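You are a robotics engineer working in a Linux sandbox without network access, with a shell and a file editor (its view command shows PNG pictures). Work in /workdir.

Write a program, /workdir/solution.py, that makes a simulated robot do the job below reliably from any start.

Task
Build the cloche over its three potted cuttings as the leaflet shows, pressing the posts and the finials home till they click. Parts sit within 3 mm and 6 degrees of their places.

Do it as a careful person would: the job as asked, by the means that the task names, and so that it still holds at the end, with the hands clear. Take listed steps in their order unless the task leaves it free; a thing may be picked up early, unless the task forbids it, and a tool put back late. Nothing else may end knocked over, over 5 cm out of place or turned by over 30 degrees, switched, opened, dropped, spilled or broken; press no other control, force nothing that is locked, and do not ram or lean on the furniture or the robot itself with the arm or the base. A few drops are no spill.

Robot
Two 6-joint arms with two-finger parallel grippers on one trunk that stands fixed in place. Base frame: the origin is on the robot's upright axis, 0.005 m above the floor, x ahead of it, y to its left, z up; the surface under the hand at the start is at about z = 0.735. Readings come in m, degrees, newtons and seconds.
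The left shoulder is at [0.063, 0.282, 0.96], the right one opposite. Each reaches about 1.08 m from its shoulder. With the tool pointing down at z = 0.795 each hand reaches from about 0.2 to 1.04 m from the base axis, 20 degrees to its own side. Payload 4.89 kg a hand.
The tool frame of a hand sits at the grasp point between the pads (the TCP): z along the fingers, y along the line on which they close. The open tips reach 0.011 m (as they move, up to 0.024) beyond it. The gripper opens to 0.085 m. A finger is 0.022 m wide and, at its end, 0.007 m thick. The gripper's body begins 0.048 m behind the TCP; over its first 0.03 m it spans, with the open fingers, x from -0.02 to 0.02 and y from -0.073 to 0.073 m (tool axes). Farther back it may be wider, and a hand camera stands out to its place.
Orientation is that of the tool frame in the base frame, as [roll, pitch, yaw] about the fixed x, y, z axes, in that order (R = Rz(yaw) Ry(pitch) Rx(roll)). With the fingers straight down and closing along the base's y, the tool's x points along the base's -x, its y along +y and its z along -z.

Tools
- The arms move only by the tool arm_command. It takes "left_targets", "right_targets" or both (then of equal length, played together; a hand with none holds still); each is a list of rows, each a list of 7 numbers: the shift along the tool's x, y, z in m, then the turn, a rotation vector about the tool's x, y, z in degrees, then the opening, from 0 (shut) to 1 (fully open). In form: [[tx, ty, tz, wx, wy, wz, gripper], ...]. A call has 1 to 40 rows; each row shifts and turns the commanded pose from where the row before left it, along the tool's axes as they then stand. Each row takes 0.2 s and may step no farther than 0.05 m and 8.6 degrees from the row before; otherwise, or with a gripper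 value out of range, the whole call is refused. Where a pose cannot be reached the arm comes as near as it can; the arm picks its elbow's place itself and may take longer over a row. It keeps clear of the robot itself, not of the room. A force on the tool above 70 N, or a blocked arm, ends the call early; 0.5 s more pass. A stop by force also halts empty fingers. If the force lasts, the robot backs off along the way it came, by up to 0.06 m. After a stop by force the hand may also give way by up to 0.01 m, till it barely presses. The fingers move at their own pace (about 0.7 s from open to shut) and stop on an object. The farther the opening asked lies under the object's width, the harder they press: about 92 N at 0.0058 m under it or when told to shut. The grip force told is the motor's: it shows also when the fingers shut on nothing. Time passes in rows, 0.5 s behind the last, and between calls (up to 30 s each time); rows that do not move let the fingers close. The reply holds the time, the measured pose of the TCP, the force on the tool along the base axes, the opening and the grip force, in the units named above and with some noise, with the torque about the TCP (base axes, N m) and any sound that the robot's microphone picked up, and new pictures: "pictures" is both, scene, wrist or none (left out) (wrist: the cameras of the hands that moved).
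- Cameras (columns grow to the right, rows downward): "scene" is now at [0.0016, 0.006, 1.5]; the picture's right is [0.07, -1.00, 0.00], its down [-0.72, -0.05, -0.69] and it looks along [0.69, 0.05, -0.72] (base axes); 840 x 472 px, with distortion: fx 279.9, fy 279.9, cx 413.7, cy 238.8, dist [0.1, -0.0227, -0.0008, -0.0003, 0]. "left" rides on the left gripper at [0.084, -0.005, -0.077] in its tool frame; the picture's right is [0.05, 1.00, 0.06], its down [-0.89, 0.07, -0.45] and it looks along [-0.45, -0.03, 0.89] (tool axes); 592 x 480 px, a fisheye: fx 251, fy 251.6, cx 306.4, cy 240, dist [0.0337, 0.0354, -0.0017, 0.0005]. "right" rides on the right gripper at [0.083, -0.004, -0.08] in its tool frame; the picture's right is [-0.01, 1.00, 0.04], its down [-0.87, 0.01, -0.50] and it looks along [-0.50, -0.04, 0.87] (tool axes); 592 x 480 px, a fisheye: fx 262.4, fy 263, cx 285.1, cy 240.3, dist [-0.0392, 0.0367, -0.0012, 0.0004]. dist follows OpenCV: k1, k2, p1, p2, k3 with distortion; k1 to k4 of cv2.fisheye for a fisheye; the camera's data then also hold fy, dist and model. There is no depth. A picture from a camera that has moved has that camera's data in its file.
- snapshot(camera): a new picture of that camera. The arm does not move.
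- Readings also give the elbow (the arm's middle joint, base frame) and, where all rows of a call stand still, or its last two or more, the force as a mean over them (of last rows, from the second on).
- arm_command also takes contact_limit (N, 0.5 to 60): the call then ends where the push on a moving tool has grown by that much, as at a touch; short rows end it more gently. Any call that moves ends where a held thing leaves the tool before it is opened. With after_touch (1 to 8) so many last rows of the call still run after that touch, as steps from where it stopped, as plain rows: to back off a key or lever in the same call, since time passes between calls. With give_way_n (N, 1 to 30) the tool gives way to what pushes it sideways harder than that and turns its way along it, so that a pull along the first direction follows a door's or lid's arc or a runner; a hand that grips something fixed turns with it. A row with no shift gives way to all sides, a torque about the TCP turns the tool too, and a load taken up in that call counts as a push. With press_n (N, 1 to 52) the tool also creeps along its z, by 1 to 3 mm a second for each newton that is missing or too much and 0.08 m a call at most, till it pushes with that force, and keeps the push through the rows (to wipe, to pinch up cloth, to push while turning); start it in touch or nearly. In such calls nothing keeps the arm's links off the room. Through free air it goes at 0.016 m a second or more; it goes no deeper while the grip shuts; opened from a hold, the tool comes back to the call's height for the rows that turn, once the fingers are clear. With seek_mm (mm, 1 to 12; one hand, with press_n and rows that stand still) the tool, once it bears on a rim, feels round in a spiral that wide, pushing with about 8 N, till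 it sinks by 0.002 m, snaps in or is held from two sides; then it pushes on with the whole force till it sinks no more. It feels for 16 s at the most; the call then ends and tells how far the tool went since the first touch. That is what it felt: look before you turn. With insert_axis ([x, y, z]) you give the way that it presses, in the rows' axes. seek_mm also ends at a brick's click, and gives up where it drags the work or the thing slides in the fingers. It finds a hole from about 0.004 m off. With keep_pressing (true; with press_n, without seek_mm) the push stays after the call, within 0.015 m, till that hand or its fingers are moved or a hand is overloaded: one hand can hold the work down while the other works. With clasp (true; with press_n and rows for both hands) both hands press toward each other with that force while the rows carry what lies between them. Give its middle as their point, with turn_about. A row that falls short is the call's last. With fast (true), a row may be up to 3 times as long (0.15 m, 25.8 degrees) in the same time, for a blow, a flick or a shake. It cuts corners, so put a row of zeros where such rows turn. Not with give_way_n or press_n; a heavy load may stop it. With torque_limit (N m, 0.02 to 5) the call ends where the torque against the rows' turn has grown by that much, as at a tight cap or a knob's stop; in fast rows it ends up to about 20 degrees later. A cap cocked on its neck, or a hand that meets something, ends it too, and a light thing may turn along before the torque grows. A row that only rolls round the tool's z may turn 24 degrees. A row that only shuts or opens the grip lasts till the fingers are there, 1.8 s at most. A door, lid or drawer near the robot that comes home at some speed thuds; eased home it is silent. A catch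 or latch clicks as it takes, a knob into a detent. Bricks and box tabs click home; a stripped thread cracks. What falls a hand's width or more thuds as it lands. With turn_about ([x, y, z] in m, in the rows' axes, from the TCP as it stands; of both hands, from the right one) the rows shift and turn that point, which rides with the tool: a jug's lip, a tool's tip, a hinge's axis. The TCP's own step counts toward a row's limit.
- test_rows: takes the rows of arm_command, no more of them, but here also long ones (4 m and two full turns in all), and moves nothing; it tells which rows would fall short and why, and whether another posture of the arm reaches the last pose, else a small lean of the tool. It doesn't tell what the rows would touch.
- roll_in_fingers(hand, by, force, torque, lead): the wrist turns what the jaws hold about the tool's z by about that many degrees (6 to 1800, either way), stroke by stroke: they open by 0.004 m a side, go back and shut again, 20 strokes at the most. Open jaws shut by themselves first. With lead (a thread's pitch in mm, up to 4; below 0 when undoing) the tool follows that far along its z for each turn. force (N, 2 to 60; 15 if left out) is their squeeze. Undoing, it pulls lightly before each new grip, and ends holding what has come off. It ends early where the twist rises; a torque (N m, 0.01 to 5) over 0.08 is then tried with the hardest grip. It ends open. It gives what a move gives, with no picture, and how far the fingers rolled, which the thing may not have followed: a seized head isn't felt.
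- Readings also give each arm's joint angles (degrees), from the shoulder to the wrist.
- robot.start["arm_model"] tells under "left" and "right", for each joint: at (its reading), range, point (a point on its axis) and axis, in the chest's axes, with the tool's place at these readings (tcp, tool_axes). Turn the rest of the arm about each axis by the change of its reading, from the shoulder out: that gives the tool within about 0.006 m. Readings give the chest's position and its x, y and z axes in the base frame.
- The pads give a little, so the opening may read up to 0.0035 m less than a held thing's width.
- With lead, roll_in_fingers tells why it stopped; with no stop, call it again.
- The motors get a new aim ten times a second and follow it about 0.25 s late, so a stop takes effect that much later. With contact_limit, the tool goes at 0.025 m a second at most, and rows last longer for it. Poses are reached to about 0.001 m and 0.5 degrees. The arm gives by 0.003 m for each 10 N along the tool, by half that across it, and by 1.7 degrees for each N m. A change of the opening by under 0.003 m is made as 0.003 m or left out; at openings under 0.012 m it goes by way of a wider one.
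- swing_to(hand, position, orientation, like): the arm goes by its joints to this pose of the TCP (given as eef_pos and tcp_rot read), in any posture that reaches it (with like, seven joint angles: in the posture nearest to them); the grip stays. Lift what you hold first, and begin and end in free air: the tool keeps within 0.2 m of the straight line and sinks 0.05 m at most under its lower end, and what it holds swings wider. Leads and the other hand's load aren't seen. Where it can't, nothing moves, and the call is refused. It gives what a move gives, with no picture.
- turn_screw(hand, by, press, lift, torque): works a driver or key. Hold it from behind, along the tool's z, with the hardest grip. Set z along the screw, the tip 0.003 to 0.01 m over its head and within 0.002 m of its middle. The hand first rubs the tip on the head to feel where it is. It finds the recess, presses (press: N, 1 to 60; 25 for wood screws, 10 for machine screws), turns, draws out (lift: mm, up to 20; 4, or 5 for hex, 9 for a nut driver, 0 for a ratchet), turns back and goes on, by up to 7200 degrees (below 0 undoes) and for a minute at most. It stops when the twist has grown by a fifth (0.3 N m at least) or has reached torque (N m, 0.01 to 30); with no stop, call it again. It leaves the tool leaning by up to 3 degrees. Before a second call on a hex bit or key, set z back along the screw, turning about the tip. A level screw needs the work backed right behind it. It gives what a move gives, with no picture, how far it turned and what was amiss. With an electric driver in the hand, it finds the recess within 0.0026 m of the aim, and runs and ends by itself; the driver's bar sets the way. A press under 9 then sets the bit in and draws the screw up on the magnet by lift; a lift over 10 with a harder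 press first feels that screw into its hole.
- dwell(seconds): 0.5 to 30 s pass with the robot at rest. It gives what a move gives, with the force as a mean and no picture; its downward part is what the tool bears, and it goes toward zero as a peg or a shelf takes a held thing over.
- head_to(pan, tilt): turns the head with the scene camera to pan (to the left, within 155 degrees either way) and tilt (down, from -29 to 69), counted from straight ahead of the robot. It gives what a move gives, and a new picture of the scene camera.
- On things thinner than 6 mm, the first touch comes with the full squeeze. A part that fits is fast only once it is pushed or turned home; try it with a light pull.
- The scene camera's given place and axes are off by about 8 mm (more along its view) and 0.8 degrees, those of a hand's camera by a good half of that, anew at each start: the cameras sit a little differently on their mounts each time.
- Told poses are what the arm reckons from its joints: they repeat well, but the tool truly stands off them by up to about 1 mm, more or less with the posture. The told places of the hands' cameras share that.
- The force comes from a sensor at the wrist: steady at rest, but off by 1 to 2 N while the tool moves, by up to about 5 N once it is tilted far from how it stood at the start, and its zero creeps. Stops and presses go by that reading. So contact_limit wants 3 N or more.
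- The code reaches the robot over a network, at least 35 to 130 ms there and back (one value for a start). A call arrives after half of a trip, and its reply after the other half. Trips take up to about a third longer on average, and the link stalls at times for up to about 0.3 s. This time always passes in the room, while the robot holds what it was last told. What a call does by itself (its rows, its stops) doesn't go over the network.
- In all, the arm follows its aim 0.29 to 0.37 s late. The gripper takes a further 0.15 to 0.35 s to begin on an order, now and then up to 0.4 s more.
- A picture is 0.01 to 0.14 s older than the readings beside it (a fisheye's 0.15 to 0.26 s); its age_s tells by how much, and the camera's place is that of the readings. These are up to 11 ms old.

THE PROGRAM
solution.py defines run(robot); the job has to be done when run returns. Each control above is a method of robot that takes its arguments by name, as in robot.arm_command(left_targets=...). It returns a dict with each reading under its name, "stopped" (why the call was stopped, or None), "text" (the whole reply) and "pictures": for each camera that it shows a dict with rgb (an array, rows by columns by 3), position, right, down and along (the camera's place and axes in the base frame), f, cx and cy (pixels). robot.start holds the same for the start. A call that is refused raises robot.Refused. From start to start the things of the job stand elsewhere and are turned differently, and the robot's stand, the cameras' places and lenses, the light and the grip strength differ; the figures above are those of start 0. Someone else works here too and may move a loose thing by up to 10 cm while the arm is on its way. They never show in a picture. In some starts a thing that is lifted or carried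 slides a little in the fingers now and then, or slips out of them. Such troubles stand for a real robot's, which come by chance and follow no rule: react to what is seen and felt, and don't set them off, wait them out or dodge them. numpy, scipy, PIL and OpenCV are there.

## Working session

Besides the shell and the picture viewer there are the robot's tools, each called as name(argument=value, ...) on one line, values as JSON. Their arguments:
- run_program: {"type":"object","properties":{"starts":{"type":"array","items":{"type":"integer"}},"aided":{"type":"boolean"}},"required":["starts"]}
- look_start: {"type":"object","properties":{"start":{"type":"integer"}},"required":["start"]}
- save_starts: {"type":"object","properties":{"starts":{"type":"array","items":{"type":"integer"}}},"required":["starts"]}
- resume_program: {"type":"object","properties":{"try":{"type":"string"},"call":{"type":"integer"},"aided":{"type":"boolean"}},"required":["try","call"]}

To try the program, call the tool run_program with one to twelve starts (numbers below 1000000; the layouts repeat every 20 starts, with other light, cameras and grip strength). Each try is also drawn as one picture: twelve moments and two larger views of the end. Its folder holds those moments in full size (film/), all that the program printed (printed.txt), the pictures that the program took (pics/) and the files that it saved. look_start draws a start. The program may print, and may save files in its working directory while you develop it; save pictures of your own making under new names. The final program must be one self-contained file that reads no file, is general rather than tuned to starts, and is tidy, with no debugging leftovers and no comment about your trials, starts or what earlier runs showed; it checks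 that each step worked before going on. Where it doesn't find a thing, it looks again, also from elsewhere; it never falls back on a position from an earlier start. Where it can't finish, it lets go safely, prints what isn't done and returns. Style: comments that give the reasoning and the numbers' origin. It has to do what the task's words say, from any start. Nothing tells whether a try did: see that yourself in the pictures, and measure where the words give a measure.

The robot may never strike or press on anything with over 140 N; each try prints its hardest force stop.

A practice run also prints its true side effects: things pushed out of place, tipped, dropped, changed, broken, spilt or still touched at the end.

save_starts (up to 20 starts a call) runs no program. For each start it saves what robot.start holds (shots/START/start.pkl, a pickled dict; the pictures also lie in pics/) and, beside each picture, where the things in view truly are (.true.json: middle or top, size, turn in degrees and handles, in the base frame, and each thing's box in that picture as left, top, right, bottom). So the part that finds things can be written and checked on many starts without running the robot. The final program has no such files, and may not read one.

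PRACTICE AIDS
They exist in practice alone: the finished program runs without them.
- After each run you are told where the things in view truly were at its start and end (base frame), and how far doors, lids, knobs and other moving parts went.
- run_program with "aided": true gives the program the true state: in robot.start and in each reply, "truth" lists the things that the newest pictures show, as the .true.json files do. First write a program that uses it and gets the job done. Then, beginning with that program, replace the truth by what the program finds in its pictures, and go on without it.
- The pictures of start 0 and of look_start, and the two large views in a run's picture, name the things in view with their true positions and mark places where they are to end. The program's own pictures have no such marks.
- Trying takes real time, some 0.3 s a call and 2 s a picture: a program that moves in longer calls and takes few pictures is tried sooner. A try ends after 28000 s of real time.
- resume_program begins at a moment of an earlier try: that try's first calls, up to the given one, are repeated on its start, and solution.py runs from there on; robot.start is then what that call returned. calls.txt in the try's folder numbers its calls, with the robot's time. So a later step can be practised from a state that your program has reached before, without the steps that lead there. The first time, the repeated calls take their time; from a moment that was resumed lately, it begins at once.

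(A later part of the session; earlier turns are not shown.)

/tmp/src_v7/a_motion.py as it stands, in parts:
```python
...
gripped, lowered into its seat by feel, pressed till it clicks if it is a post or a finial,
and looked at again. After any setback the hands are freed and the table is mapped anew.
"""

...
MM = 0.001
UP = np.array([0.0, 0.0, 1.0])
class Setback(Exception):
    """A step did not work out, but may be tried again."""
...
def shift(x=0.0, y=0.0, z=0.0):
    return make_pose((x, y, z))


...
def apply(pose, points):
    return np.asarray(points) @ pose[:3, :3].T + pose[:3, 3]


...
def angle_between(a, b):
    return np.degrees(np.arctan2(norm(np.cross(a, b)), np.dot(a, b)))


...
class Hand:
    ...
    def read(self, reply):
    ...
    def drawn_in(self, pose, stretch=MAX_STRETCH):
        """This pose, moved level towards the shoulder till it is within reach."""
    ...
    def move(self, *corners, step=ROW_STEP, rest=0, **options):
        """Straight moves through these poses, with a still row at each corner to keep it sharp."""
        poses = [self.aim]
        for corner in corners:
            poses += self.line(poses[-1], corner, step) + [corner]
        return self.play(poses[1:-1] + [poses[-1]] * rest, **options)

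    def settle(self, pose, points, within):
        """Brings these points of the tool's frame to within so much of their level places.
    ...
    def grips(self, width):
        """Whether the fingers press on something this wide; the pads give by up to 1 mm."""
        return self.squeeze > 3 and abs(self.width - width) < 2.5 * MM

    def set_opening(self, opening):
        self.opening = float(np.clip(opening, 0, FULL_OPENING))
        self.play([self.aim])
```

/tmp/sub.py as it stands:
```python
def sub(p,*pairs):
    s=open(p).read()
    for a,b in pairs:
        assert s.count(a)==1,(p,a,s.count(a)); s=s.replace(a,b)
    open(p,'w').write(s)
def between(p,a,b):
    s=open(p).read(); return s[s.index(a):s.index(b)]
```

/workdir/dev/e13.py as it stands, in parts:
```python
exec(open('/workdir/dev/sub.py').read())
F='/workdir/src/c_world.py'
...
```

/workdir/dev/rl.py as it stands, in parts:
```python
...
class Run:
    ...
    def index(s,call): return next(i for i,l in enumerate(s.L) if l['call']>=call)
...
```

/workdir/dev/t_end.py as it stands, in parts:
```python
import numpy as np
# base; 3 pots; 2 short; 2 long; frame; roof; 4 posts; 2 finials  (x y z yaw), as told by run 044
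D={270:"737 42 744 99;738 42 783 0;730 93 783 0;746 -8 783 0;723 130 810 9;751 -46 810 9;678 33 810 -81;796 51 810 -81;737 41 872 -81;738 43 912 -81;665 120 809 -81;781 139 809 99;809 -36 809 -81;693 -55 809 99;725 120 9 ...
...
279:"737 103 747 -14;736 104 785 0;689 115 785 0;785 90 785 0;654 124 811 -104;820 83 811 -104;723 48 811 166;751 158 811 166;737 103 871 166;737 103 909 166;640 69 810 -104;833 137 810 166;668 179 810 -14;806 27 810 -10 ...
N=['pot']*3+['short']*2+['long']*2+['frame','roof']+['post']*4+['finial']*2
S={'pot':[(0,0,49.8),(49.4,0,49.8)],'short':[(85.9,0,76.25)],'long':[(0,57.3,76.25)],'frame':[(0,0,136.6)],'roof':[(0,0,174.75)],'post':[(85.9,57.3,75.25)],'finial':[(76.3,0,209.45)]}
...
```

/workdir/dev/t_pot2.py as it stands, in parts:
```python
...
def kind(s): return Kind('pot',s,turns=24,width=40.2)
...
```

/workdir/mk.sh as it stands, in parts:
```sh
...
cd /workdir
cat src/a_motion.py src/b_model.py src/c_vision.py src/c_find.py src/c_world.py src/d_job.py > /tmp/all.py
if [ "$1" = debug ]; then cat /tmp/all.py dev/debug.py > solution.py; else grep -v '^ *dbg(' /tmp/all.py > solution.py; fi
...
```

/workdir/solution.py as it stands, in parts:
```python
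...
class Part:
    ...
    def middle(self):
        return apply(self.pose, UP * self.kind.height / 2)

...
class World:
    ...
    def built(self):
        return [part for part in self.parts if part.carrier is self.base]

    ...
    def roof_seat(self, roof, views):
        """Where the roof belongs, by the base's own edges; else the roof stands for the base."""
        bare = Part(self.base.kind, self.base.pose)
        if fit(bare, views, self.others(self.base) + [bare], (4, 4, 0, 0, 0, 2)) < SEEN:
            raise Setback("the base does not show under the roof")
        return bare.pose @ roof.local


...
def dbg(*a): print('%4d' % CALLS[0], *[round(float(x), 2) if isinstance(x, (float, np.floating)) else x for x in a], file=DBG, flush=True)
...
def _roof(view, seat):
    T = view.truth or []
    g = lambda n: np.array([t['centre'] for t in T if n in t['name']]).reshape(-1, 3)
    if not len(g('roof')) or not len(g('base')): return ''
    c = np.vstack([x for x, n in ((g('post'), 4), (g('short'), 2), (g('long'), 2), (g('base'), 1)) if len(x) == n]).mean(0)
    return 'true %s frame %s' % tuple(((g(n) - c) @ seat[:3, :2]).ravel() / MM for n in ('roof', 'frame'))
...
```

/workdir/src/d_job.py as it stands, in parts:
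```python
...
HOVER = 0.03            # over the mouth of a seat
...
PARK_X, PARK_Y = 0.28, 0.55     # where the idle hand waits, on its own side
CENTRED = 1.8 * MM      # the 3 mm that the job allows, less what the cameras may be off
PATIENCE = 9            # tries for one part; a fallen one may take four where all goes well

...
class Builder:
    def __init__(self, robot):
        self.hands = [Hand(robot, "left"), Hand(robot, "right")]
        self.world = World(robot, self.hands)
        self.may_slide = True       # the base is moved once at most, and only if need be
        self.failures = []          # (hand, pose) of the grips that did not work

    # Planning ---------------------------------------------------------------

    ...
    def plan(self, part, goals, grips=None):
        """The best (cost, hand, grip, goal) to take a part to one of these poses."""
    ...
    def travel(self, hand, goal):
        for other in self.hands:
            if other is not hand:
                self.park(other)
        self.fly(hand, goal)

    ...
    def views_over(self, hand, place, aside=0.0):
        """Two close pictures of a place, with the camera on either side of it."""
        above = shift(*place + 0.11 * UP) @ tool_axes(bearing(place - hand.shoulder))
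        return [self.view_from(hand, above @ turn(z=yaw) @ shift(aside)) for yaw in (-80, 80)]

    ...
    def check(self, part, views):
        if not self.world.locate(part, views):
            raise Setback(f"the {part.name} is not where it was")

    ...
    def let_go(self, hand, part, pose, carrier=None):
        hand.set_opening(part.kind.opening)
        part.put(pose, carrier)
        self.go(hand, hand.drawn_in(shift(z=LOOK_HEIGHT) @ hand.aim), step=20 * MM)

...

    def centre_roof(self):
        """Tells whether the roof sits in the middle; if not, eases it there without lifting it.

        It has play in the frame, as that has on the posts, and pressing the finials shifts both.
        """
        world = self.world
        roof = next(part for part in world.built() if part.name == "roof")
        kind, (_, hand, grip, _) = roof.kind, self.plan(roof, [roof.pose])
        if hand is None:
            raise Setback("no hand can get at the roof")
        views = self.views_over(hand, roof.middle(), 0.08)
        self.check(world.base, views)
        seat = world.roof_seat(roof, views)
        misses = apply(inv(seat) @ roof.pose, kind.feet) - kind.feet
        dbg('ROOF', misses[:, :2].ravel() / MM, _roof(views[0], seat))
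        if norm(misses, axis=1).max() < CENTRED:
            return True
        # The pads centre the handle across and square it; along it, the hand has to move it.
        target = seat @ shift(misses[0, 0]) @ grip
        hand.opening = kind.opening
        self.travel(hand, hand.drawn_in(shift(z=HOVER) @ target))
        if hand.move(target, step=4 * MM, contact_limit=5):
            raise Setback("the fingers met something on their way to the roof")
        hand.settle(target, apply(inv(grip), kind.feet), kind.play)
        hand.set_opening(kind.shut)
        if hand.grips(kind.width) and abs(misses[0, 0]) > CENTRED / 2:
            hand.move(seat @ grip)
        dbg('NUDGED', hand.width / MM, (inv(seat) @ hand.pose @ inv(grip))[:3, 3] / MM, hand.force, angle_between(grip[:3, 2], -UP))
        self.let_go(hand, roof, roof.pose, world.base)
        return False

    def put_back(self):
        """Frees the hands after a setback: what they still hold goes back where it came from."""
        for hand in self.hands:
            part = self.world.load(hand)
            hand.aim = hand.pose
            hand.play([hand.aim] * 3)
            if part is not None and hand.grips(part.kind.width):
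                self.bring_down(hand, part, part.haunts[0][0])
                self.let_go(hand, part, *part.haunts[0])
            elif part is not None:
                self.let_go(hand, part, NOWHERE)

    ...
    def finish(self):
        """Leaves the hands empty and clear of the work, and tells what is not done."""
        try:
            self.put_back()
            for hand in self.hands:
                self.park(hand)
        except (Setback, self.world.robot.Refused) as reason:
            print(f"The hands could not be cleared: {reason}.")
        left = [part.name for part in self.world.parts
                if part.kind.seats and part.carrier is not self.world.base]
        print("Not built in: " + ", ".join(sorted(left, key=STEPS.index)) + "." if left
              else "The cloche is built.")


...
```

View /tmp/s.png

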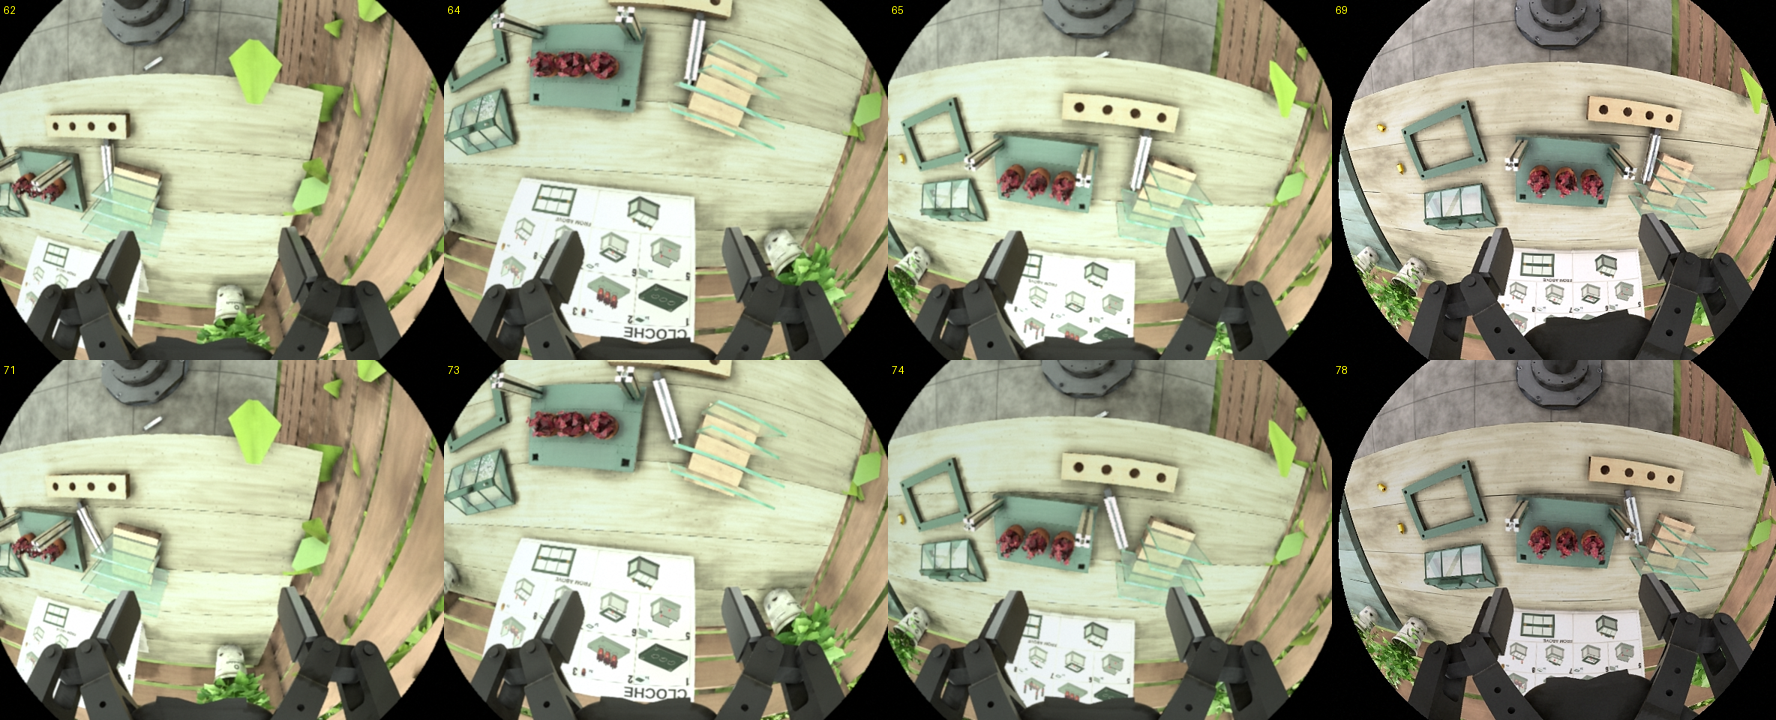

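```bash
cd /workdir && python - <<'E'
exec(open('dev/sub.py').read())
old=between('src/d_job.py','    def centre_roof(self):','    def put_back(self):')
new='''    def centre_roof(self):
        """Tells whether the roof sits in the middle; if not, eases it there without lifting it.

        It has play in the frame, as that has on the posts, and pressing the finials shifts both.
        """
        world = self.world
        roof = next(part for part in world.built() if part.name == "roof")
        kind, (_, hand, grip, _) = roof.kind, self.plan(roof, [roof.pose])
        if hand is None:
            raise Setback("no hand can get at the roof")
        views = self.views_over(hand, roof.middle(), 0.08)
        self.check(world.base, views)
        seat = world.roof_seat(roof, views)
        misses = apply(inv(seat) @ roof.pose, kind.feet) - kind.feet
        dbg('ROOF', misses[:, :2].ravel() / MM, _roof(views[0], seat))
        if norm(misses, axis=1).max() < TOLERANCE - self.doubt:
            return True
        # The pads centre the handle across and square it; along it, the hand has to move it.
        target = seat @ shift(misses[0, 0]) @ grip
        hand.opening = kind.opening
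        self.travel(hand, hand.drawn_in(shift(z=HOVER) @ target))
        if hand.move(target, step=4 * MM, contact_limit=5):
            raise Setback("the fingers met something on their way to the roof")
        hand.settle(target, apply(inv(grip), kind.feet), kind.play)
        hand.set_opening(kind.shut)
        if hand.grips(kind.width):
            self.doubt = 0
            if abs(misses[0, 0]) > MM:      # the arm does not follow a shorter step
                hand.move(seat @ grip)
        dbg('NUDGED', hand.width / MM, (inv(seat) @ hand.pose @ inv(grip))[:3, 3] / MM, hand.force, angle_between(grip[:3, 2], -UP))
        self.let_go(hand, roof, roof.pose, world.base)
        return False

'''
sub('src/d_job.py',(old,new),
('CENTRED = 1.8 * MM      # the 3 mm that the job allows, less what the cameras may be off\n','TOLERANCE = 3 * MM      # how far the job allows a part to be off its place\n'),
('''        self.failures = []          # (hand, pose) of the grips that did not work
''','''        self.failures = []          # (hand, pose) of the grips that did not work
        self.doubt = 1.2 * MM       # about the roof's place, while only the cameras tell it
'''),
('''              else "The cloche is built.")''','''              else "All parts are built in.")'''))
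sub('src/a_motion.py',('''and looked at again. After any setback the hands are freed and the table is mapped anew.
''','''and looked at again. Last, the roof is eased to the middle if it has crept aside.
After any setback the hands are freed and the table is mapped anew.
'''))
E
./mk.sh && cp solution.py final_v5.py && rm -rf /tmp/src_v8 && cp -r src /tmp/src_v8 && awk 'length>100' solution.py; grep -n "dbg\|truth\|open(" solution.py; diff final_v4.py final_v5.py
```

```text
2034 solution.py
6c6,7
< and looked at again. After any setback the hands are freed and the table is mapped anew.
---
> and looked at again. Last, the roof is eased to the middle if it has crept aside.
> After any setback the hands are freed and the table is mapped anew.
1059,1061c1060,1062
<         if name == "post":
<             lying = self.matches([(self.layer("sky", POST_WIDTH), contrast(110, POST_WIDTH, 12))],
<                                  yaws, count=3, apart=0.06)
---
>         if name == "post":      # lying on the table, or about as high as on the base, or standing
>             layer = np.maximum(*(self.layer("sky", z + POST_WIDTH) for z in (0, BASE_TOP)))
>             lying = self.matches([(layer, contrast(110, POST_WIDTH, 12))], yaws, 5, apart=0.06)
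1336a1338,1344
>     def roof_seat(self, roof, views):
>         """Where the roof belongs, by the base's own edges; else the roof stands for the base."""
>         bare = Part(self.base.kind, self.base.pose)
>         if fit(bare, views, self.others(self.base) + [bare], (4, 4, 0, 0, 0, 2)) < SEEN:
>             raise Setback("the base does not show under the roof")
>         return bare.pose @ roof.local
> 
1352a1361
> TOLERANCE = 3 * MM      # how far the job allows a part to be off its place
1365a1375
>         self.doubt = 1.2 * MM       # about the roof's place, while only the cameras tell it
1484c1494
<     def views_over(self, hand, place):
---
>     def views_over(self, hand, place, aside=0.0):
1487c1497
<         return [self.view_from(hand, above @ turn(z=yaw)) for yaw in (-80, 80)]
---
>         return [self.view_from(hand, above @ turn(z=yaw) @ shift(aside)) for yaw in (-80, 80)]
1906a1917,1947
>     def centre_roof(self):
>         """Tells whether the roof sits in the middle; if not, eases it there without lifting it.
> 
>         It has play in the frame, as that has on the posts, and pressing the finials shifts both.
>         """
>         world = self.world
>         roof = next(part for part in world.built() if part.name == "roof")
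>         kind, (_, hand, grip, _) = roof.kind, self.plan(roof, [roof.pose])
>         if hand is None:
>             raise Setback("no hand can get at the roof")
>         views = self.views_over(hand, roof.middle(), 0.08)
>         self.check(world.base, views)
>         seat = world.roof_seat(roof, views)
>         misses = apply(inv(seat) @ roof.pose, kind.feet) - kind.feet
>         if norm(misses, axis=1).max() < TOLERANCE - self.doubt:
>             return True
>         # The pads centre the handle across and square it; along it, the hand has to move it.
>         target = seat @ shift(misses[0, 0]) @ grip
>         hand.opening = kind.opening
>         self.travel(hand, hand.drawn_in(shift(z=HOVER) @ target))
>         if hand.move(target, step=4 * MM, contact_limit=5):
>             raise Setback("the fingers met something on their way to the roof")
>         hand.settle(target, apply(inv(grip), kind.feet), kind.play)
>         hand.set_opening(kind.shut)
>         if hand.grips(kind.width):
>             self.doubt = 0
>             if abs(misses[0, 0]) > MM:      # the arm does not follow a shorter step
>                 hand.move(seat @ grip)
>         self.let_go(hand, roof, roof.pose, world.base)
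>         return False
> 
1939,1941c1980,1982
<     def add(self, name):
<         """Builds one more part in, and maps the table anew after each setback."""
<         done, setbacks, trouble = len(self.world.built()), 0, None
---
>     def persist(self, step):
>         """Repeats a step till it tells that it is done; maps the table anew after each setback."""
>         setbacks, trouble = 0, None
1948,1949c1989,1990
<                 if len(self.world.built()) == done:     # else it has slipped into its seat
<                     self.advance(name)
---
>                 if step():
>                     return
1953,1955c1994,2005
<             if trouble is None and len(self.world.built()) > done:
<                 return
<         raise GiveUp(trouble or f"the {name} does not get to its seat")
---
>         raise GiveUp(trouble or "a part does not get to its place")
> 
>     def add(self, name):
>         """Builds one more part of this name in."""
>         done = len(self.world.built())
> 
>         def step():
>             if len(self.world.built()) == done:     # else it has slipped into its seat
>                 self.advance(name)
>             return len(self.world.built()) > done
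> 
>         self.persist(step)
1961a2012
>         self.persist(self.centre_roof)
1974c2025
<               else "The cloche is built.")
---
>               else "All parts are built in.")
```

run_program(starts=[300,301,302,303,304,305,306,307,308,309])

```text
start 300: the program ran to its end; ended at 1156 s after 568 calls; force stops 0; side effects: none; picture: runs/046_start300/film.png
truly, at the start (base frame, m): cloche base middle [0.727, 0.09, 0.747], turned -74.0 degrees; potted coleus cutting middle [0.866, 0.036, 0.776], turned -39.0 degrees; potted coleus cutting middle [0.569, 0.085, 0.776], turned -111.0 degrees; potted coleus cutting middle [0.865, -0.049, 0.776], turned -126.0 degrees; short acrylic pane middle [0.693, 0.383, 0.793], turned 55.0 degrees; short acrylic pane middle [0.72, 0.364, 0.793], turned 55.0 degrees; long acrylic pane middle [0.748, 0.345, 0.793], turned 55.0 degrees; long acrylic pane middle [0.775, 0.326, 0.793], turned 55.0 degrees; cloche top frame middle [0.685, -0.192, 0.742], turned -68.0 degrees; cloche roof middle [0.952, -0.165, 0.773], turned -172.0 degrees; grooved post middle [0.602, 0.443, 0.806], turned 163.0 degrees; grooved post middle [0.596, 0.396, 0.806], turned 167.0 degrees; grooved post middle [0.589, 0.35, 0.806], turned -126.0 degrees; grooved post middle [0.582, 0.304, 0.806], turned 105.0 degrees; brass finial middle [0.557, -0.197, 0.742], turned -154.0 degrees; brass finial middle [0.777, -0.431, 0.742], turned -10.0 degrees
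truly, at the end (base frame, m): cloche base middle [0.73, 0.091, 0.747], turned -74.0 degrees; potted coleus cutting middle [0.717, 0.138, 0.784], turned -128.0 degrees; potted coleus cutting middle [0.744, 0.043, 0.784], turned -139.0 degrees; potted coleus cutting middle [0.729, 0.091, 0.784], turned 100.0 degrees; short acrylic pane middle [0.754, 0.011, 0.81], turned 16.0 degrees; short acrylic pane middle [0.707, 0.171, 0.81], turned 16.0 degrees; long acrylic pane middle [0.675, 0.075, 0.81], turned -74.0 degrees; long acrylic pane middle [0.784, 0.107, 0.81], turned -74.0 degrees; cloche top frame middle [0.73, 0.091, 0.869], turned 106.0 degrees; cloche roof middle [0.73, 0.091, 0.906], turned -74.0 degrees; grooved post middle [0.699, -0.006, 0.809], turned 106.0 degrees; grooved post middle [0.652, 0.156, 0.809], turned 106.0 degrees; grooved post middle [0.807, 0.026, 0.809], turned -164.0 degrees; grooved post middle [0.76, 0.187, 0.809], turned -164.0 degrees; brass finial middle [0.709, 0.163, 0.94], turned -11.0 degrees; brass finial middle [0.751, 0.019, 0.94], turned 167.0 degrees
Setback: the right arm was stopped: stopped in row 5 (right hand): the held thing left the tool; the commanded pose is now the measured one.
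Setback: the right arm was stopped: stopped in row 29 (right hand): the held thing left the tool; the commanded pose is now the measured one.
All parts are built in.

start 301: the program ran to its end; ended at 922 s after 508 calls; force stops 0; side effects: none; picture: runs/046_start301/film.png
truly, at the start (base frame, m): cloche base middle [0.64, 0.061, 0.742], turned -74.0 degrees; potted coleus cutting middle [0.509, 0.057, 0.771], turned 30.0 degrees; potted coleus cutting middle [0.832, 0.034, 0.771], turned 126.0 degrees; potted coleus cutting middle [0.688, -0.358, 0.771], turned -86.0 degrees; short acrylic pane middle [0.602, 0.304, 0.787], turned -76.0 degrees; short acrylic pane middle [0.634, 0.312, 0.787], turned 104.0 degrees; long acrylic pane middle [0.666, 0.32, 0.787], turned 104.0 degrees; long acrylic pane middle [0.699, 0.328, 0.787], turned 104.0 degrees; cloche top frame middle [0.581, -0.207, 0.737], turned -102.0 degrees; cloche roof middle [0.792, -0.191, 0.768], turned -173.0 degrees; grooved post middle [0.519, 0.365, 0.8], turned -102.0 degrees; grooved post middle [0.516, 0.319, 0.8], turned 134.0 degrees; grooved post middle [0.513, 0.273, 0.8], turned -68.0 degrees; grooved post middle [0.51, 0.227, 0.8], turned -151.0 degrees; brass finial middle [0.579, -0.37, 0.738], turned 144.0 degrees; brass finial middle [0.529, -0.045, 0.738], turned -60.0 degrees
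truly, at the end (base frame, m): cloche base middle [0.641, 0.061, 0.742], turned -74.0 degrees; potted coleus cutting middle [0.655, 0.015, 0.779], turned -75.0 degrees; potted coleus cutting middle [0.627, 0.108, 0.779], turned 67.0 degrees; potted coleus cutting middle [0.641, 0.061, 0.779], turned 21.0 degrees; short acrylic pane middle [0.664, -0.019, 0.804], turned 16.0 degrees; short acrylic pane middle [0.617, 0.141, 0.804], turned -164.0 degrees; long acrylic pane middle [0.694, 0.077, 0.804], turned 106.0 degrees; long acrylic pane middle [0.588, 0.045, 0.804], turned 106.0 degrees; cloche top frame middle [0.641, 0.061, 0.863], turned -74.0 degrees; cloche roof middle [0.641, 0.061, 0.9], turned -74.0 degrees; grooved post middle [0.564, 0.126, 0.803], turned -164.0 degrees; grooved post middle [0.671, 0.157, 0.803], turned 106.0 degrees; grooved post middle [0.61, -0.034, 0.803], turned 16.0 degrees; grooved post middle [0.717, -0.003, 0.803], turned -164.0 degrees; brass finial middle [0.62, 0.132, 0.934], turned -83.0 degrees; brass finial middle [0.662, -0.01, 0.934], turned 45.0 degrees
All parts are built in.

start 302: the program ran to its end; ended at 933 s after 495 calls; force stops 0; side effects: none; picture: runs/046_start302/film.png
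truly, at the start (base frame, m): cloche base middle [0.69, 0.075, 0.746], turned -70.0 degrees; potted coleus cutting middle [0.527, 0.167, 0.777], turned 39.0 degrees; potted coleus cutting middle [0.815, 0.054, 0.777], turned -98.0 degrees; potted coleus cutting middle [0.517, 0.091, 0.777], turned -38.0 degrees; short acrylic pane middle [0.667, 0.284, 0.794], turned 109.0 degrees; short acrylic pane middle [0.7, 0.296, 0.794], turned 109.0 degrees; long acrylic pane middle [0.733, 0.307, 0.794], turned 109.0 degrees; long acrylic pane middle [0.766, 0.318, 0.794], turned 109.0 degrees; cloche top frame middle [0.643, -0.184, 0.74], turned -81.0 degrees; cloche roof middle [0.84, -0.139, 0.773], turned -95.0 degrees; grooved post middle [0.509, 0.387, 0.807], turned 41.0 degrees; grooved post middle [0.51, 0.339, 0.807], turned -1.0 degrees; grooved post middle [0.512, 0.29, 0.807], turned -85.0 degrees; grooved post middle [0.513, 0.242, 0.807], turned -47.0 degrees; brass finial middle [0.784, -0.329, 0.741], turned -61.0 degrees; brass finial middle [0.633, -0.393, 0.741], turned 85.0 degrees
truly, at the end (base frame, m): cloche base middle [0.69, 0.077, 0.746], turned -71.0 degrees; potted coleus cutting middle [0.674, 0.125, 0.784], turned 74.0 degrees; potted coleus cutting middle [0.69, 0.077, 0.784], turned 161.0 degrees; potted coleus cutting middle [0.708, 0.029, 0.784], turned -110.0 degrees; short acrylic pane middle [0.719, -0.005, 0.811], turned -161.0 degrees; short acrylic pane middle [0.662, 0.16, 0.811], turned -161.0 degrees; long acrylic pane middle [0.636, 0.057, 0.811], turned 109.0 degrees; long acrylic pane middle [0.745, 0.096, 0.811], turned 109.0 degrees; cloche top frame middle [0.691, 0.077, 0.872], turned -71.0 degrees; cloche roof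 middle [0.691, 0.078, 0.912], turned -71.0 degrees; grooved post middle [0.664, -0.025, 0.81], turned 19.0 degrees; grooved post middle [0.607, 0.14, 0.81], turned -160.0 degrees; grooved post middle [0.774, 0.013, 0.81], turned 19.0 degrees; grooved post middle [0.717, 0.178, 0.81], turned -71.0 degrees; brass finial middle [0.665, 0.151, 0.947], turned 48.0 degrees; brass finial middle [0.717, 0.004, 0.947], turned -72.0 degrees
All parts are built in.

start 303: the program ran to its end; ended at 1076 s after 571 calls; force stops 0; side effects: none; picture: runs/046_start303/film.png
truly, at the start (base frame, m): cloche base middle [0.702, 0.116, 0.749], turned -87.0 degrees; potted coleus cutting middle [0.513, 0.02, 0.779], turned -155.0 degrees; potted coleus cutting middle [0.485, 0.122, 0.779], turned -5.0 degrees; potted coleus cutting middle [0.491, -0.345, 0.779], turned 63.0 degrees; short acrylic pane middle [0.562, 0.32, 0.797], turned 118.0 degrees; short acrylic pane middle [0.593, 0.337, 0.797], turned 118.0 degrees; long acrylic pane middle [0.624, 0.354, 0.797], turned 118.0 degrees; long acrylic pane middle [0.655, 0.371, 0.797], turned 118.0 degrees; cloche top frame middle [0.535, -0.168, 0.743], turned -92.0 degrees; cloche roof middle [0.706, -0.212, 0.776], turned -106.0 degrees; grooved post middle [0.419, 0.384, 0.81], turned -47.0 degrees; grooved post middle [0.429, 0.336, 0.81], turned -134.0 degrees; grooved post middle [0.439, 0.288, 0.81], turned 82.0 degrees; grooved post middle [0.449, 0.24, 0.81], turned -116.0 degrees; brass finial middle [0.437, -0.21, 0.744], turned -108.0 degrees; brass finial middle [0.587, -0.323, 0.744], turned -16.0 degrees
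truly, at the end (base frame, m): cloche base middle [0.702, 0.116, 0.749], turned -87.0 degrees; potted coleus cutting middle [0.698, 0.166, 0.787], turned 176.0 degrees; potted coleus cutting middle [0.705, 0.065, 0.787], turned 59.0 degrees; potted coleus cutting middle [0.702, 0.116, 0.787], turned 96.0 degrees; short acrylic pane middle [0.697, 0.204, 0.814], turned -177.0 degrees; short acrylic pane middle [0.707, 0.028, 0.814], turned -177.0 degrees; long acrylic pane middle [0.643, 0.113, 0.814], turned 93.0 degrees; long acrylic pane middle [0.76, 0.118, 0.814], turned 93.0 degrees; cloche top frame middle [0.702, 0.116, 0.876], turned 93.0 degrees; cloche roof middle [0.703, 0.117, 0.916], turned -87.0 degrees; grooved post middle [0.756, 0.207, 0.813], turned 3.0 degrees; grooved post middle [0.765, 0.031, 0.813], turned -177.0 degrees; grooved post middle [0.639, 0.2, 0.813], turned 3.0 degrees; grooved post middle [0.648, 0.025, 0.813], turned -177.0 degrees; brass finial middle [0.707, 0.039, 0.951], turned 94.0 degrees; brass finial middle [0.699, 0.195, 0.951], turned 94.0 degrees
Setback: the roof is not where it was.
Setback: the right arm was stopped: stopped in row 4 (right hand): the held thing left the tool; the commanded pose is now the measured one.
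All parts are built in.

start 304: the program ran to its end; ended at 847 s after 443 calls; force stops 0; side effects: none; picture: runs/046_start304/film.png
truly, at the start (base frame, m): cloche base middle [0.823, -0.025, 0.745], turned 10.0 degrees; potted coleus cutting middle [0.648, 0.059, 0.775], turned -119.0 degrees; potted coleus cutting middle [0.617, -0.034, 0.775], turned -80.0 degrees; potted coleus cutting middle [0.61, -0.089, 0.775], turned 45.0 degrees; short acrylic pane middle [0.929, -0.379, 0.792], turned -103.0 degrees; short acrylic pane middle [0.895, -0.372, 0.792], turned -103.0 degrees; long acrylic pane middle [0.862, -0.364, 0.792], turned -103.0 degrees; long acrylic pane middle [0.829, -0.356, 0.792], turned -103.0 degrees; cloche top frame middle [0.7, -0.271, 0.74], turned -106.0 degrees; cloche roof middle [0.891, 0.193, 0.771], turned 88.0 degrees; grooved post middle [0.632, 0.298, 0.805], turned 114.0 degrees; grooved post middle [0.65, 0.254, 0.805], turned 32.0 degrees; grooved post middle [0.667, 0.21, 0.805], turned 131.0 degrees; grooved post middle [0.685, 0.166, 0.805], turned 80.0 degrees; brass finial middle [0.636, -0.495, 0.74], turned 88.0 degrees; brass finial middle [0.715, -0.428, 0.74], turned -80.0 degrees
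truly, at the end (base frame, m): cloche base middle [0.733, -0.064, 0.745], turned -3.0 degrees; potted coleus cutting middle [0.684, -0.062, 0.783], turned -121.0 degrees; potted coleus cutting middle [0.782, -0.067, 0.783], turned -97.0 degrees; potted coleus cutting middle [0.733, -0.064, 0.783], turned -62.0 degrees; short acrylic pane middle [0.818, -0.068, 0.809], turned -93.0 degrees; short acrylic pane middle [0.648, -0.06, 0.809], turned -93.0 degrees; long acrylic pane middle [0.731, -0.12, 0.809], turned 177.0 degrees; long acrylic pane middle [0.736, -0.007, 0.809], turned 177.0 degrees; cloche top frame middle [0.733, -0.064, 0.869], turned 177.0 degrees; cloche roof middle [0.734, -0.063, 0.907], turned 178.0 degrees; grooved post middle [0.65, -0.003, 0.808], turned 178.0 degrees; grooved post middle [0.645, -0.117, 0.808], turned 87.0 degrees; grooved post middle [0.82, -0.011, 0.808], turned 87.0 degrees; grooved post middle [0.815, -0.125, 0.808], turned 87.0 degrees; brass finial middle [0.81, -0.066, 0.941], turned -63.0 degrees; brass finial middle [0.658, -0.059, 0.941], turned -167.0 degrees
All parts are built in.

start 305: the program ran to its end; ended at 768 s after 436 calls; force stops 0; side effects: none; picture: runs/046_start305/film.png
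truly, at the start (base frame, m): cloche base middle [0.651, 0.129, 0.751], turned 4.0 degrees; potted coleus cutting middle [0.484, 0.111, 0.782], turned -85.0 degrees; potted coleus cutting middle [0.839, 0.043, 0.782], turned 114.0 degrees; potted coleus cutting middle [0.672, -0.04, 0.782], turned 47.0 degrees; short acrylic pane middle [0.668, 0.364, 0.799], turned 100.0 degrees; short acrylic pane middle [0.702, 0.37, 0.799], turned 100.0 degrees; long acrylic pane middle [0.737, 0.376, 0.799], turned 100.0 degrees; long acrylic pane middle [0.772, 0.382, 0.799], turned 100.0 degrees; cloche top frame middle [0.556, -0.173, 0.745], turned -88.0 degrees; cloche roof middle [0.817, -0.202, 0.778], turned 100.0 degrees; grooved post middle [0.533, 0.444, 0.813], turned 113.0 degrees; grooved post middle [0.533, 0.395, 0.813], turned -38.0 degrees; grooved post middle [0.532, 0.346, 0.813], turned -165.0 degrees; grooved post middle [0.532, 0.298, 0.813], turned 34.0 degrees; brass finial middle [0.559, -0.35, 0.746], turned -28.0 degrees; brass finial middle [0.658, -0.122, 0.746], turned -146.0 degrees
truly, at the end (base frame, m): cloche base middle [0.651, 0.129, 0.751], turned 4.0 degrees; potted coleus cutting middle [0.601, 0.126, 0.789], turned -81.0 degrees; potted coleus cutting middle [0.702, 0.131, 0.789], turned 132.0 degrees; potted coleus cutting middle [0.651, 0.129, 0.789], turned 50.0 degrees; short acrylic pane middle [0.563, 0.123, 0.817], turned 94.0 degrees; short acrylic pane middle [0.738, 0.135, 0.817], turned 94.0 degrees; long acrylic pane middle [0.647, 0.188, 0.817], turned -176.0 degrees; long acrylic pane middle [0.654, 0.07, 0.817], turned -176.0 degrees; cloche top frame middle [0.651, 0.128, 0.878], turned 3.0 degrees; cloche roof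 middle [0.651, 0.128, 0.918], turned -176.0 degrees; grooved post middle [0.567, 0.065, 0.816], turned 93.0 degrees; grooved post middle [0.742, 0.076, 0.816], turned -86.0 degrees; grooved post middle [0.735, 0.193, 0.816], turned -176.0 degrees; grooved post middle [0.559, 0.182, 0.816], turned 3.0 degrees; brass finial middle [0.573, 0.123, 0.953], turned 179.0 degrees; brass finial middle [0.729, 0.133, 0.953], turned 64.0 degrees
All parts are built in.

start 306: the program ran to its end; ended at 949 s after 519 calls; force stops 0; side effects: none; picture: runs/046_start306/film.png
truly, at the start (base frame, m): cloche base middle [0.635, 0.025, 0.754], turned -75.0 degrees; potted coleus cutting middle [0.495, 0.114, 0.783], turned 47.0 degrees; potted coleus cutting middle [0.487, -0.03, 0.783], turned -75.0 degrees; potted coleus cutting middle [0.762, -0.122, 0.783], turned -23.0 degrees; short acrylic pane middle [0.602, 0.253, 0.8], turned 106.0 degrees; short acrylic pane middle [0.634, 0.262, 0.8], turned 106.0 degrees; long acrylic pane middle [0.667, 0.271, 0.8], turned 106.0 degrees; long acrylic pane middle [0.699, 0.28, 0.8], turned 106.0 degrees; cloche top frame middle [0.564, -0.253, 0.749], turned -82.0 degrees; cloche roof middle [0.793, -0.247, 0.78], turned -177.0 degrees; grooved post middle [0.48, 0.363, 0.813], turned 145.0 degrees; grooved post middle [0.501, 0.321, 0.813], turned 135.0 degrees; grooved post middle [0.521, 0.279, 0.813], turned -73.0 degrees; grooved post middle [0.542, 0.237, 0.813], turned 10.0 degrees; brass finial middle [0.69, -0.468, 0.75], turned -19.0 degrees; brass finial middle [0.609, -0.393, 0.75], turned -108.0 degrees
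truly, at the end (base frame, m): cloche base middle [0.634, 0.026, 0.754], turned -75.0 degrees; potted coleus cutting middle [0.646, -0.021, 0.791], turned 2.0 degrees; potted coleus cutting middle [0.622, 0.072, 0.791], turned -105.0 degrees; potted coleus cutting middle [0.634, 0.025, 0.791], turned 82.0 degrees; short acrylic pane middle [0.655, -0.055, 0.817], turned -166.0 degrees; short acrylic pane middle [0.613, 0.107, 0.817], turned -166.0 degrees; long acrylic pane middle [0.58, 0.011, 0.817], turned 105.0 degrees; long acrylic pane middle [0.688, 0.04, 0.817], turned 105.0 degrees; cloche top frame middle [0.633, 0.026, 0.875], turned -75.0 degrees; cloche roof middle [0.635, 0.026, 0.913], turned -75.0 degrees; grooved post middle [0.666, 0.121, 0.816], turned 104.0 degrees; grooved post middle [0.709, -0.041, 0.816], turned -165.0 degrees; grooved post middle [0.558, 0.092, 0.816], turned 14.0 degrees; grooved post middle [0.601, -0.07, 0.816], turned 15.0 degrees; brass finial middle [0.654, -0.046, 0.947], turned -76.0 degrees; brass finial middle [0.616, 0.098, 0.947], turned -68.0 degrees
Setback: the right arm was stopped: stopped in row 4 (right hand): the held thing left the tool; the commanded pose is now the measured one.
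All parts are built in.

start 307: the program ran to its end; ended at 949 s after 473 calls; force stops 0; side effects: none; picture: runs/046_start307/film.png
truly, at the start (base frame, m): cloche base middle [0.661, -0.076, 0.747], turned -99.0 degrees; potted coleus cutting middle [0.798, 0.094, 0.778], turned 125.0 degrees; potted coleus cutting middle [0.487, -0.081, 0.778], turned 114.0 degrees; potted coleus cutting middle [0.622, 0.104, 0.778], turned 10.0 degrees; short acrylic pane middle [0.666, 0.199, 0.795], turned 71.0 degrees; short acrylic pane middle [0.699, 0.187, 0.795], turned 71.0 degrees; long acrylic pane middle [0.733, 0.176, 0.795], turned 71.0 degrees; long acrylic pane middle [0.766, 0.165, 0.795], turned 71.0 degrees; cloche top frame middle [0.56, -0.332, 0.742], turned -84.0 degrees; cloche roof middle [0.733, -0.341, 0.774], turned -87.0 degrees; grooved post middle [0.555, 0.169, 0.809], turned 172.0 degrees; grooved post middle [0.548, 0.121, 0.809], turned -53.0 degrees; grooved post middle [0.541, 0.072, 0.809], turned 93.0 degrees; grooved post middle [0.535, 0.024, 0.809], turned -86.0 degrees; brass finial middle [0.478, -0.518, 0.743], turned -128.0 degrees; brass finial middle [0.601, -0.49, 0.743], turned -3.0 degrees
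truly, at the end (base frame, m): cloche base middle [0.659, -0.077, 0.747], turned -100.0 degrees; potted coleus cutting middle [0.667, -0.026, 0.786], turned 40.0 degrees; potted coleus cutting middle [0.65, -0.127, 0.786], turned 60.0 degrees; potted coleus cutting middle [0.658, -0.077, 0.786], turned 91.0 degrees; short acrylic pane middle [0.645, -0.164, 0.813], turned -9.0 degrees; short acrylic pane middle [0.675, 0.01, 0.813], turned -9.0 degrees; long acrylic pane middle [0.601, -0.067, 0.813], turned -100.0 degrees; long acrylic pane middle [0.716, -0.086, 0.813], turned -99.0 degrees; cloche top frame middle [0.659, -0.077, 0.874], turned -100.0 degrees; cloche roof middle [0.66, -0.076, 0.914], turned 81.0 degrees; grooved post middle [0.616, 0.019, 0.812], turned 80.0 degrees; grooved post middle [0.702, -0.173, 0.812], turned -10.0 degrees; grooved post middle [0.587, -0.154, 0.812], turned 171.0 degrees; grooved post middle [0.731, 0.0, 0.812], turned -100.0 degrees; brass finial middle [0.672, 0.001, 0.949], turned 19.0 degrees; brass finial middle [0.647, -0.153, 0.949], turned 15.0 degrees
Setback: the finial is not where it was.
All parts are built in.

start 308: the program ran to its end; ended at 886 s after 457 calls; force stops 0; side effects: none; picture: runs/046_start308/film.png
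truly, at the start (base frame, m): cloche base middle [0.703, 0.064, 0.762], turned -95.0 degrees; potted coleus cutting middle [0.71, 0.484, 0.792], turned -76.0 degrees; potted coleus cutting middle [0.567, 0.004, 0.792], turned -133.0 degrees; potted coleus cutting middle [0.583, -0.35, 0.792], turned -106.0 degrees; short acrylic pane middle [0.716, 0.3, 0.809], turned 71.0 degrees; short acrylic pane middle [0.749, 0.288, 0.809], turned 71.0 degrees; long acrylic pane middle [0.781, 0.277, 0.809], turned 71.0 degrees; long acrylic pane middle [0.814, 0.265, 0.809], turned 71.0 degrees; cloche top frame middle [0.599, -0.197, 0.756], turned -104.0 degrees; cloche roof middle [0.776, -0.264, 0.788], turned 44.0 degrees; grooved post middle [0.603, 0.365, 0.823], turned -137.0 degrees; grooved post middle [0.601, 0.317, 0.823], turned 125.0 degrees; grooved post middle [0.599, 0.268, 0.823], turned 178.0 degrees; grooved post middle [0.596, 0.22, 0.823], turned 55.0 degrees; brass finial middle [0.519, -0.327, 0.757], turned 80.0 degrees; brass finial middle [0.843, 0.031, 0.757], turned -163.0 degrees
truly, at the end (base frame, m): cloche base middle [0.702, 0.064, 0.762], turned -95.0 degrees; potted coleus cutting middle [0.706, 0.114, 0.8], turned -171.0 degrees; potted coleus cutting middle [0.702, 0.064, 0.8], turned 132.0 degrees; potted coleus cutting middle [0.698, 0.014, 0.8], turned 144.0 degrees; short acrylic pane middle [0.71, 0.151, 0.827], turned -5.0 degrees; short acrylic pane middle [0.695, -0.022, 0.827], turned -5.0 degrees; long acrylic pane middle [0.76, 0.059, 0.827], turned -95.0 degrees; long acrylic pane middle [0.644, 0.069, 0.827], turned -95.0 degrees; cloche top frame middle [0.702, 0.064, 0.888], turned -95.0 degrees; cloche roof middle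 [0.703, 0.064, 0.927], turned 85.0 degrees; grooved post middle [0.767, 0.146, 0.826], turned 85.0 degrees; grooved post middle [0.752, -0.028, 0.826], turned 175.0 degrees; grooved post middle [0.651, 0.156, 0.826], turned -95.0 degrees; grooved post middle [0.636, -0.018, 0.826], turned 85.0 degrees; brass finial middle [0.709, 0.142, 0.962], turned 89.0 degrees; brass finial middle [0.696, -0.013, 0.962], turned -101.0 degrees
All parts are built in.

start 309: the program ran to its end; ended at 987 s after 505 calls; force stops 0; side effects: none; picture: runs/046_start309/film.png
truly, at the start (base frame, m): cloche base middle [0.824, -0.024, 0.759], turned -48.0 degrees; potted coleus cutting middle [0.636, 0.044, 0.788], turned 77.0 degrees; potted coleus cutting middle [0.674, -0.017, 0.788], turned 9.0 degrees; potted coleus cutting middle [0.664, -0.093, 0.788], turned -14.0 degrees; short acrylic pane middle [0.824, 0.204, 0.805], turned 123.0 degrees; short acrylic pane middle [0.853, 0.222, 0.805], turned 123.0 degrees; long acrylic pane middle [0.882, 0.241, 0.805], turned 123.0 degrees; long acrylic pane middle [0.91, 0.259, 0.805], turned 123.0 degrees; cloche top frame middle [0.67, -0.319, 0.753], turned -106.0 degrees; cloche roof middle [0.847, -0.411, 0.785], turned -26.0 degrees; grooved post middle [0.7, 0.284, 0.818], turned -7.0 degrees; grooved post middle [0.693, 0.238, 0.818], turned 63.0 degrees; grooved post middle [0.686, 0.191, 0.818], turned 144.0 degrees; grooved post middle [0.679, 0.144, 0.818], turned -145.0 degrees; brass finial middle [0.573, -0.429, 0.754], turned 24.0 degrees; brass finial middle [0.642, -0.555, 0.754], turned 17.0 degrees
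truly, at the end (base frame, m): cloche base middle [0.705, -0.024, 0.759], turned -72.0 degrees; potted coleus cutting middle [0.689, 0.023, 0.796], turned -175.0 degrees; potted coleus cutting middle [0.72, -0.071, 0.796], turned -78.0 degrees; potted coleus cutting middle [0.704, -0.025, 0.796], turned -171.0 degrees; short acrylic pane middle [0.731, -0.105, 0.822], turned -163.0 degrees; short acrylic pane middle [0.68, 0.057, 0.822], turned -163.0 degrees; long acrylic pane middle [0.651, -0.041, 0.822], turned 107.0 degrees; long acrylic pane middle [0.76, -0.007, 0.822], turned 108.0 degrees; cloche top frame middle [0.705, -0.024, 0.882], turned -72.0 degrees; cloche roof middle [0.704, -0.025, 0.92], turned 108.0 degrees; grooved post middle [0.625, 0.04, 0.821], turned -162.0 degrees; grooved post middle [0.677, -0.122, 0.821], turned 17.0 degrees; grooved post middle [0.733, 0.074, 0.821], turned 108.0 degrees; grooved post middle [0.785, -0.088, 0.821], turned -73.0 degrees; brass finial middle [0.727, -0.097, 0.954], turned 109.0 degrees; brass finial middle [0.681, 0.047, 0.954], turned -83.0 degrees
Setback: the right arm was stopped: stopped in row 27 (right hand): the held thing left the tool; the commanded pose is now the measured one.
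All parts are built in.
```

```bash
cd /workdir && python - <<'E'
s=open('dev/t_end.py').read()
D='''D={300:"730 91 747 -74;717 138 784 0;744 43 784 0;729 91 784 0;754 11 810 16;707 171 810 16;675 75 810 -74;784 107 810 -74;730 91 869 106;730 91 906 -74;699 -6 809 106;652 156 809 106;807 26 809 -164;760 187 809 -164;709 163 940 0;751 19 940 0",
301:"641 61 742 -74;655 15 779 0;627 108 779 0;641 61 779 0;664 -19 804 16;617 141 804 -164;694 77 804 106;588 45 804 106;641 61 863 -74;641 61 900 -74;564 126 803 -164;671 157 803 106;610 -34 803 16;717 -3 803 -164;620 132 934 0;662 -10 934 0",
302:"690 77 746 -71;674 125 784 0;690 77 784 0;708 29 784 0;719 -5 811 -161;662 160 811 -161;636 57 811 109;745 96 811 109;691 77 872 -71;691 78 912 -71;664 -25 810 19;607 140 810 -160;774 13 810 19;717 178 810 -71;665 151 947 0;717 4 947 0",
303:"702 116 749 -87;698 166 787 0;705 65 787 0;702 116 787 0;697 204 814 -177;707 28 814 -177;643 113 814 93;760 118 814 93;702 116 876 93;703 117 916 -87;756 207 813 3;765 31 813 -177;639 200 813 3;648 25 813 -177;707 39 951 0;699 195 951 0",
304:"733 -64 745 -3;684 -62 783 0;782 -67 783 0;733 -64 783 0;818 -68 809 -93;648 -60 809 -93;731 -120 809 177;736 -7 809 177;733 -64 869 177;734 -63 907 178;650 -3 808 178;645 -117 808 87;820 -11 808 87;815 -125 808 87;810 -66 941 0;658 -59 941 0",
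305:"651 129 751 4;601 126 789 0;702 131 789 0;651 129 789 0;563 123 817 94;738 135 817 94;647 188 817 -176;654 70 817 -176;651 128 878 3;651 128 918 -176;567 65 816 93;742 76 816 -86;735 193 816 -176;559 182 816 3;573 123 953 0;729 133 953 0",
306:"634 26 754 -75;646 -21 791 0;622 72 791 0;634 25 791 0;655 -55 817 -166;613 107 817 -166;580 11 817 105;688 40 817 105;633 26 875 -75;635 26 913 -75;666 121 816 104;709 -41 816 -165;558 92 816 14;601 -70 816 15;654 -46 947 0;616 98 947 0",
307:"659 -77 747 -100;667 -26 786 0;650 -127 786 0;658 -77 786 0;645 -164 813 -9;675 10 813 -9;601 -67 813 -100;716 -86 813 -99;659 -77 874 -100;660 -76 914 81;616 19 812 80;702 -173 812 -10;587 -154 812 171;731 0 812 -100;672 1 949 0;647 -153 949 0",
308:"702 64 762 -95;706 114 800 0;702 64 800 0;698 14 800 0;710 151 827 -5;695 -22 827 -5;760 59 827 -95;644 69 827 -95;702 64 888 -95;703 64 927 85;767 146 826 85;752 -28 826 175;651 156 826 -95;636 -18 826 85;709 142 962 0;696 -13 962 0",
309:"705 -24 759 -72;689 23 796 0;720 -71 796 0;704 -25 796 0;731 -105 822 -163;680 57 822 -163;651 -41 822 107;760 -7 822 108;705 -24 882 -72;704 -25 920 108;625 40 821 -162;677 -122 821 17;733 74 821 108;785 -88 821 -73;727 -97 954 0;681 47 954 0"}
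'''
open('dev/t_end5.py','w').write('import numpy as np\n'+D+s[s.index("N=['pot']"):])
E
python dev/t_end5.py; for s in 300 301 302 303 304 305 306 307 308 309; do echo -n "$s snaps: "; grep -ci "snap\b\|click" runs/046_start$s/calls.txt; done; tail -3 runs/046_start309/calls.txt | cut -c1-200; cmp solution.py final_v5.py && echo same
```

```text
300 scale 0.980 worst 1.6 mm (pot), 0 deg
301 scale 0.970 worst 1.4 mm (pot), 0 deg
302 scale 1.016 worst 1.9 mm (finial), 1 deg
303 scale 1.023 worst 1.7 mm (roof), 0 deg
304 scale 0.992 worst 2.4 mm (finial), 1 deg
305 scale 1.023 worst 1.7 mm (pot), 1 deg
306 scale 0.976 worst 1.4 mm (finial), 1 deg
307 scale 1.020 worst 2.0 mm (roof), 1 deg
308 scale 1.016 worst 1.2 mm (short), 0 deg
309 scale 0.990 worst 1.8 mm (finial), 1 deg
300 snaps: 0
301 snaps: 0
302 snaps: 0
303 snaps: 0
304 snaps: 0
305 snaps: 0
306 snaps: 0
307 snaps: 0
308 snaps: 0
309 snaps: 0
503 980.8 s arm_command
504 982.2 s arm_command
505 986.7 s arm_command
same
```

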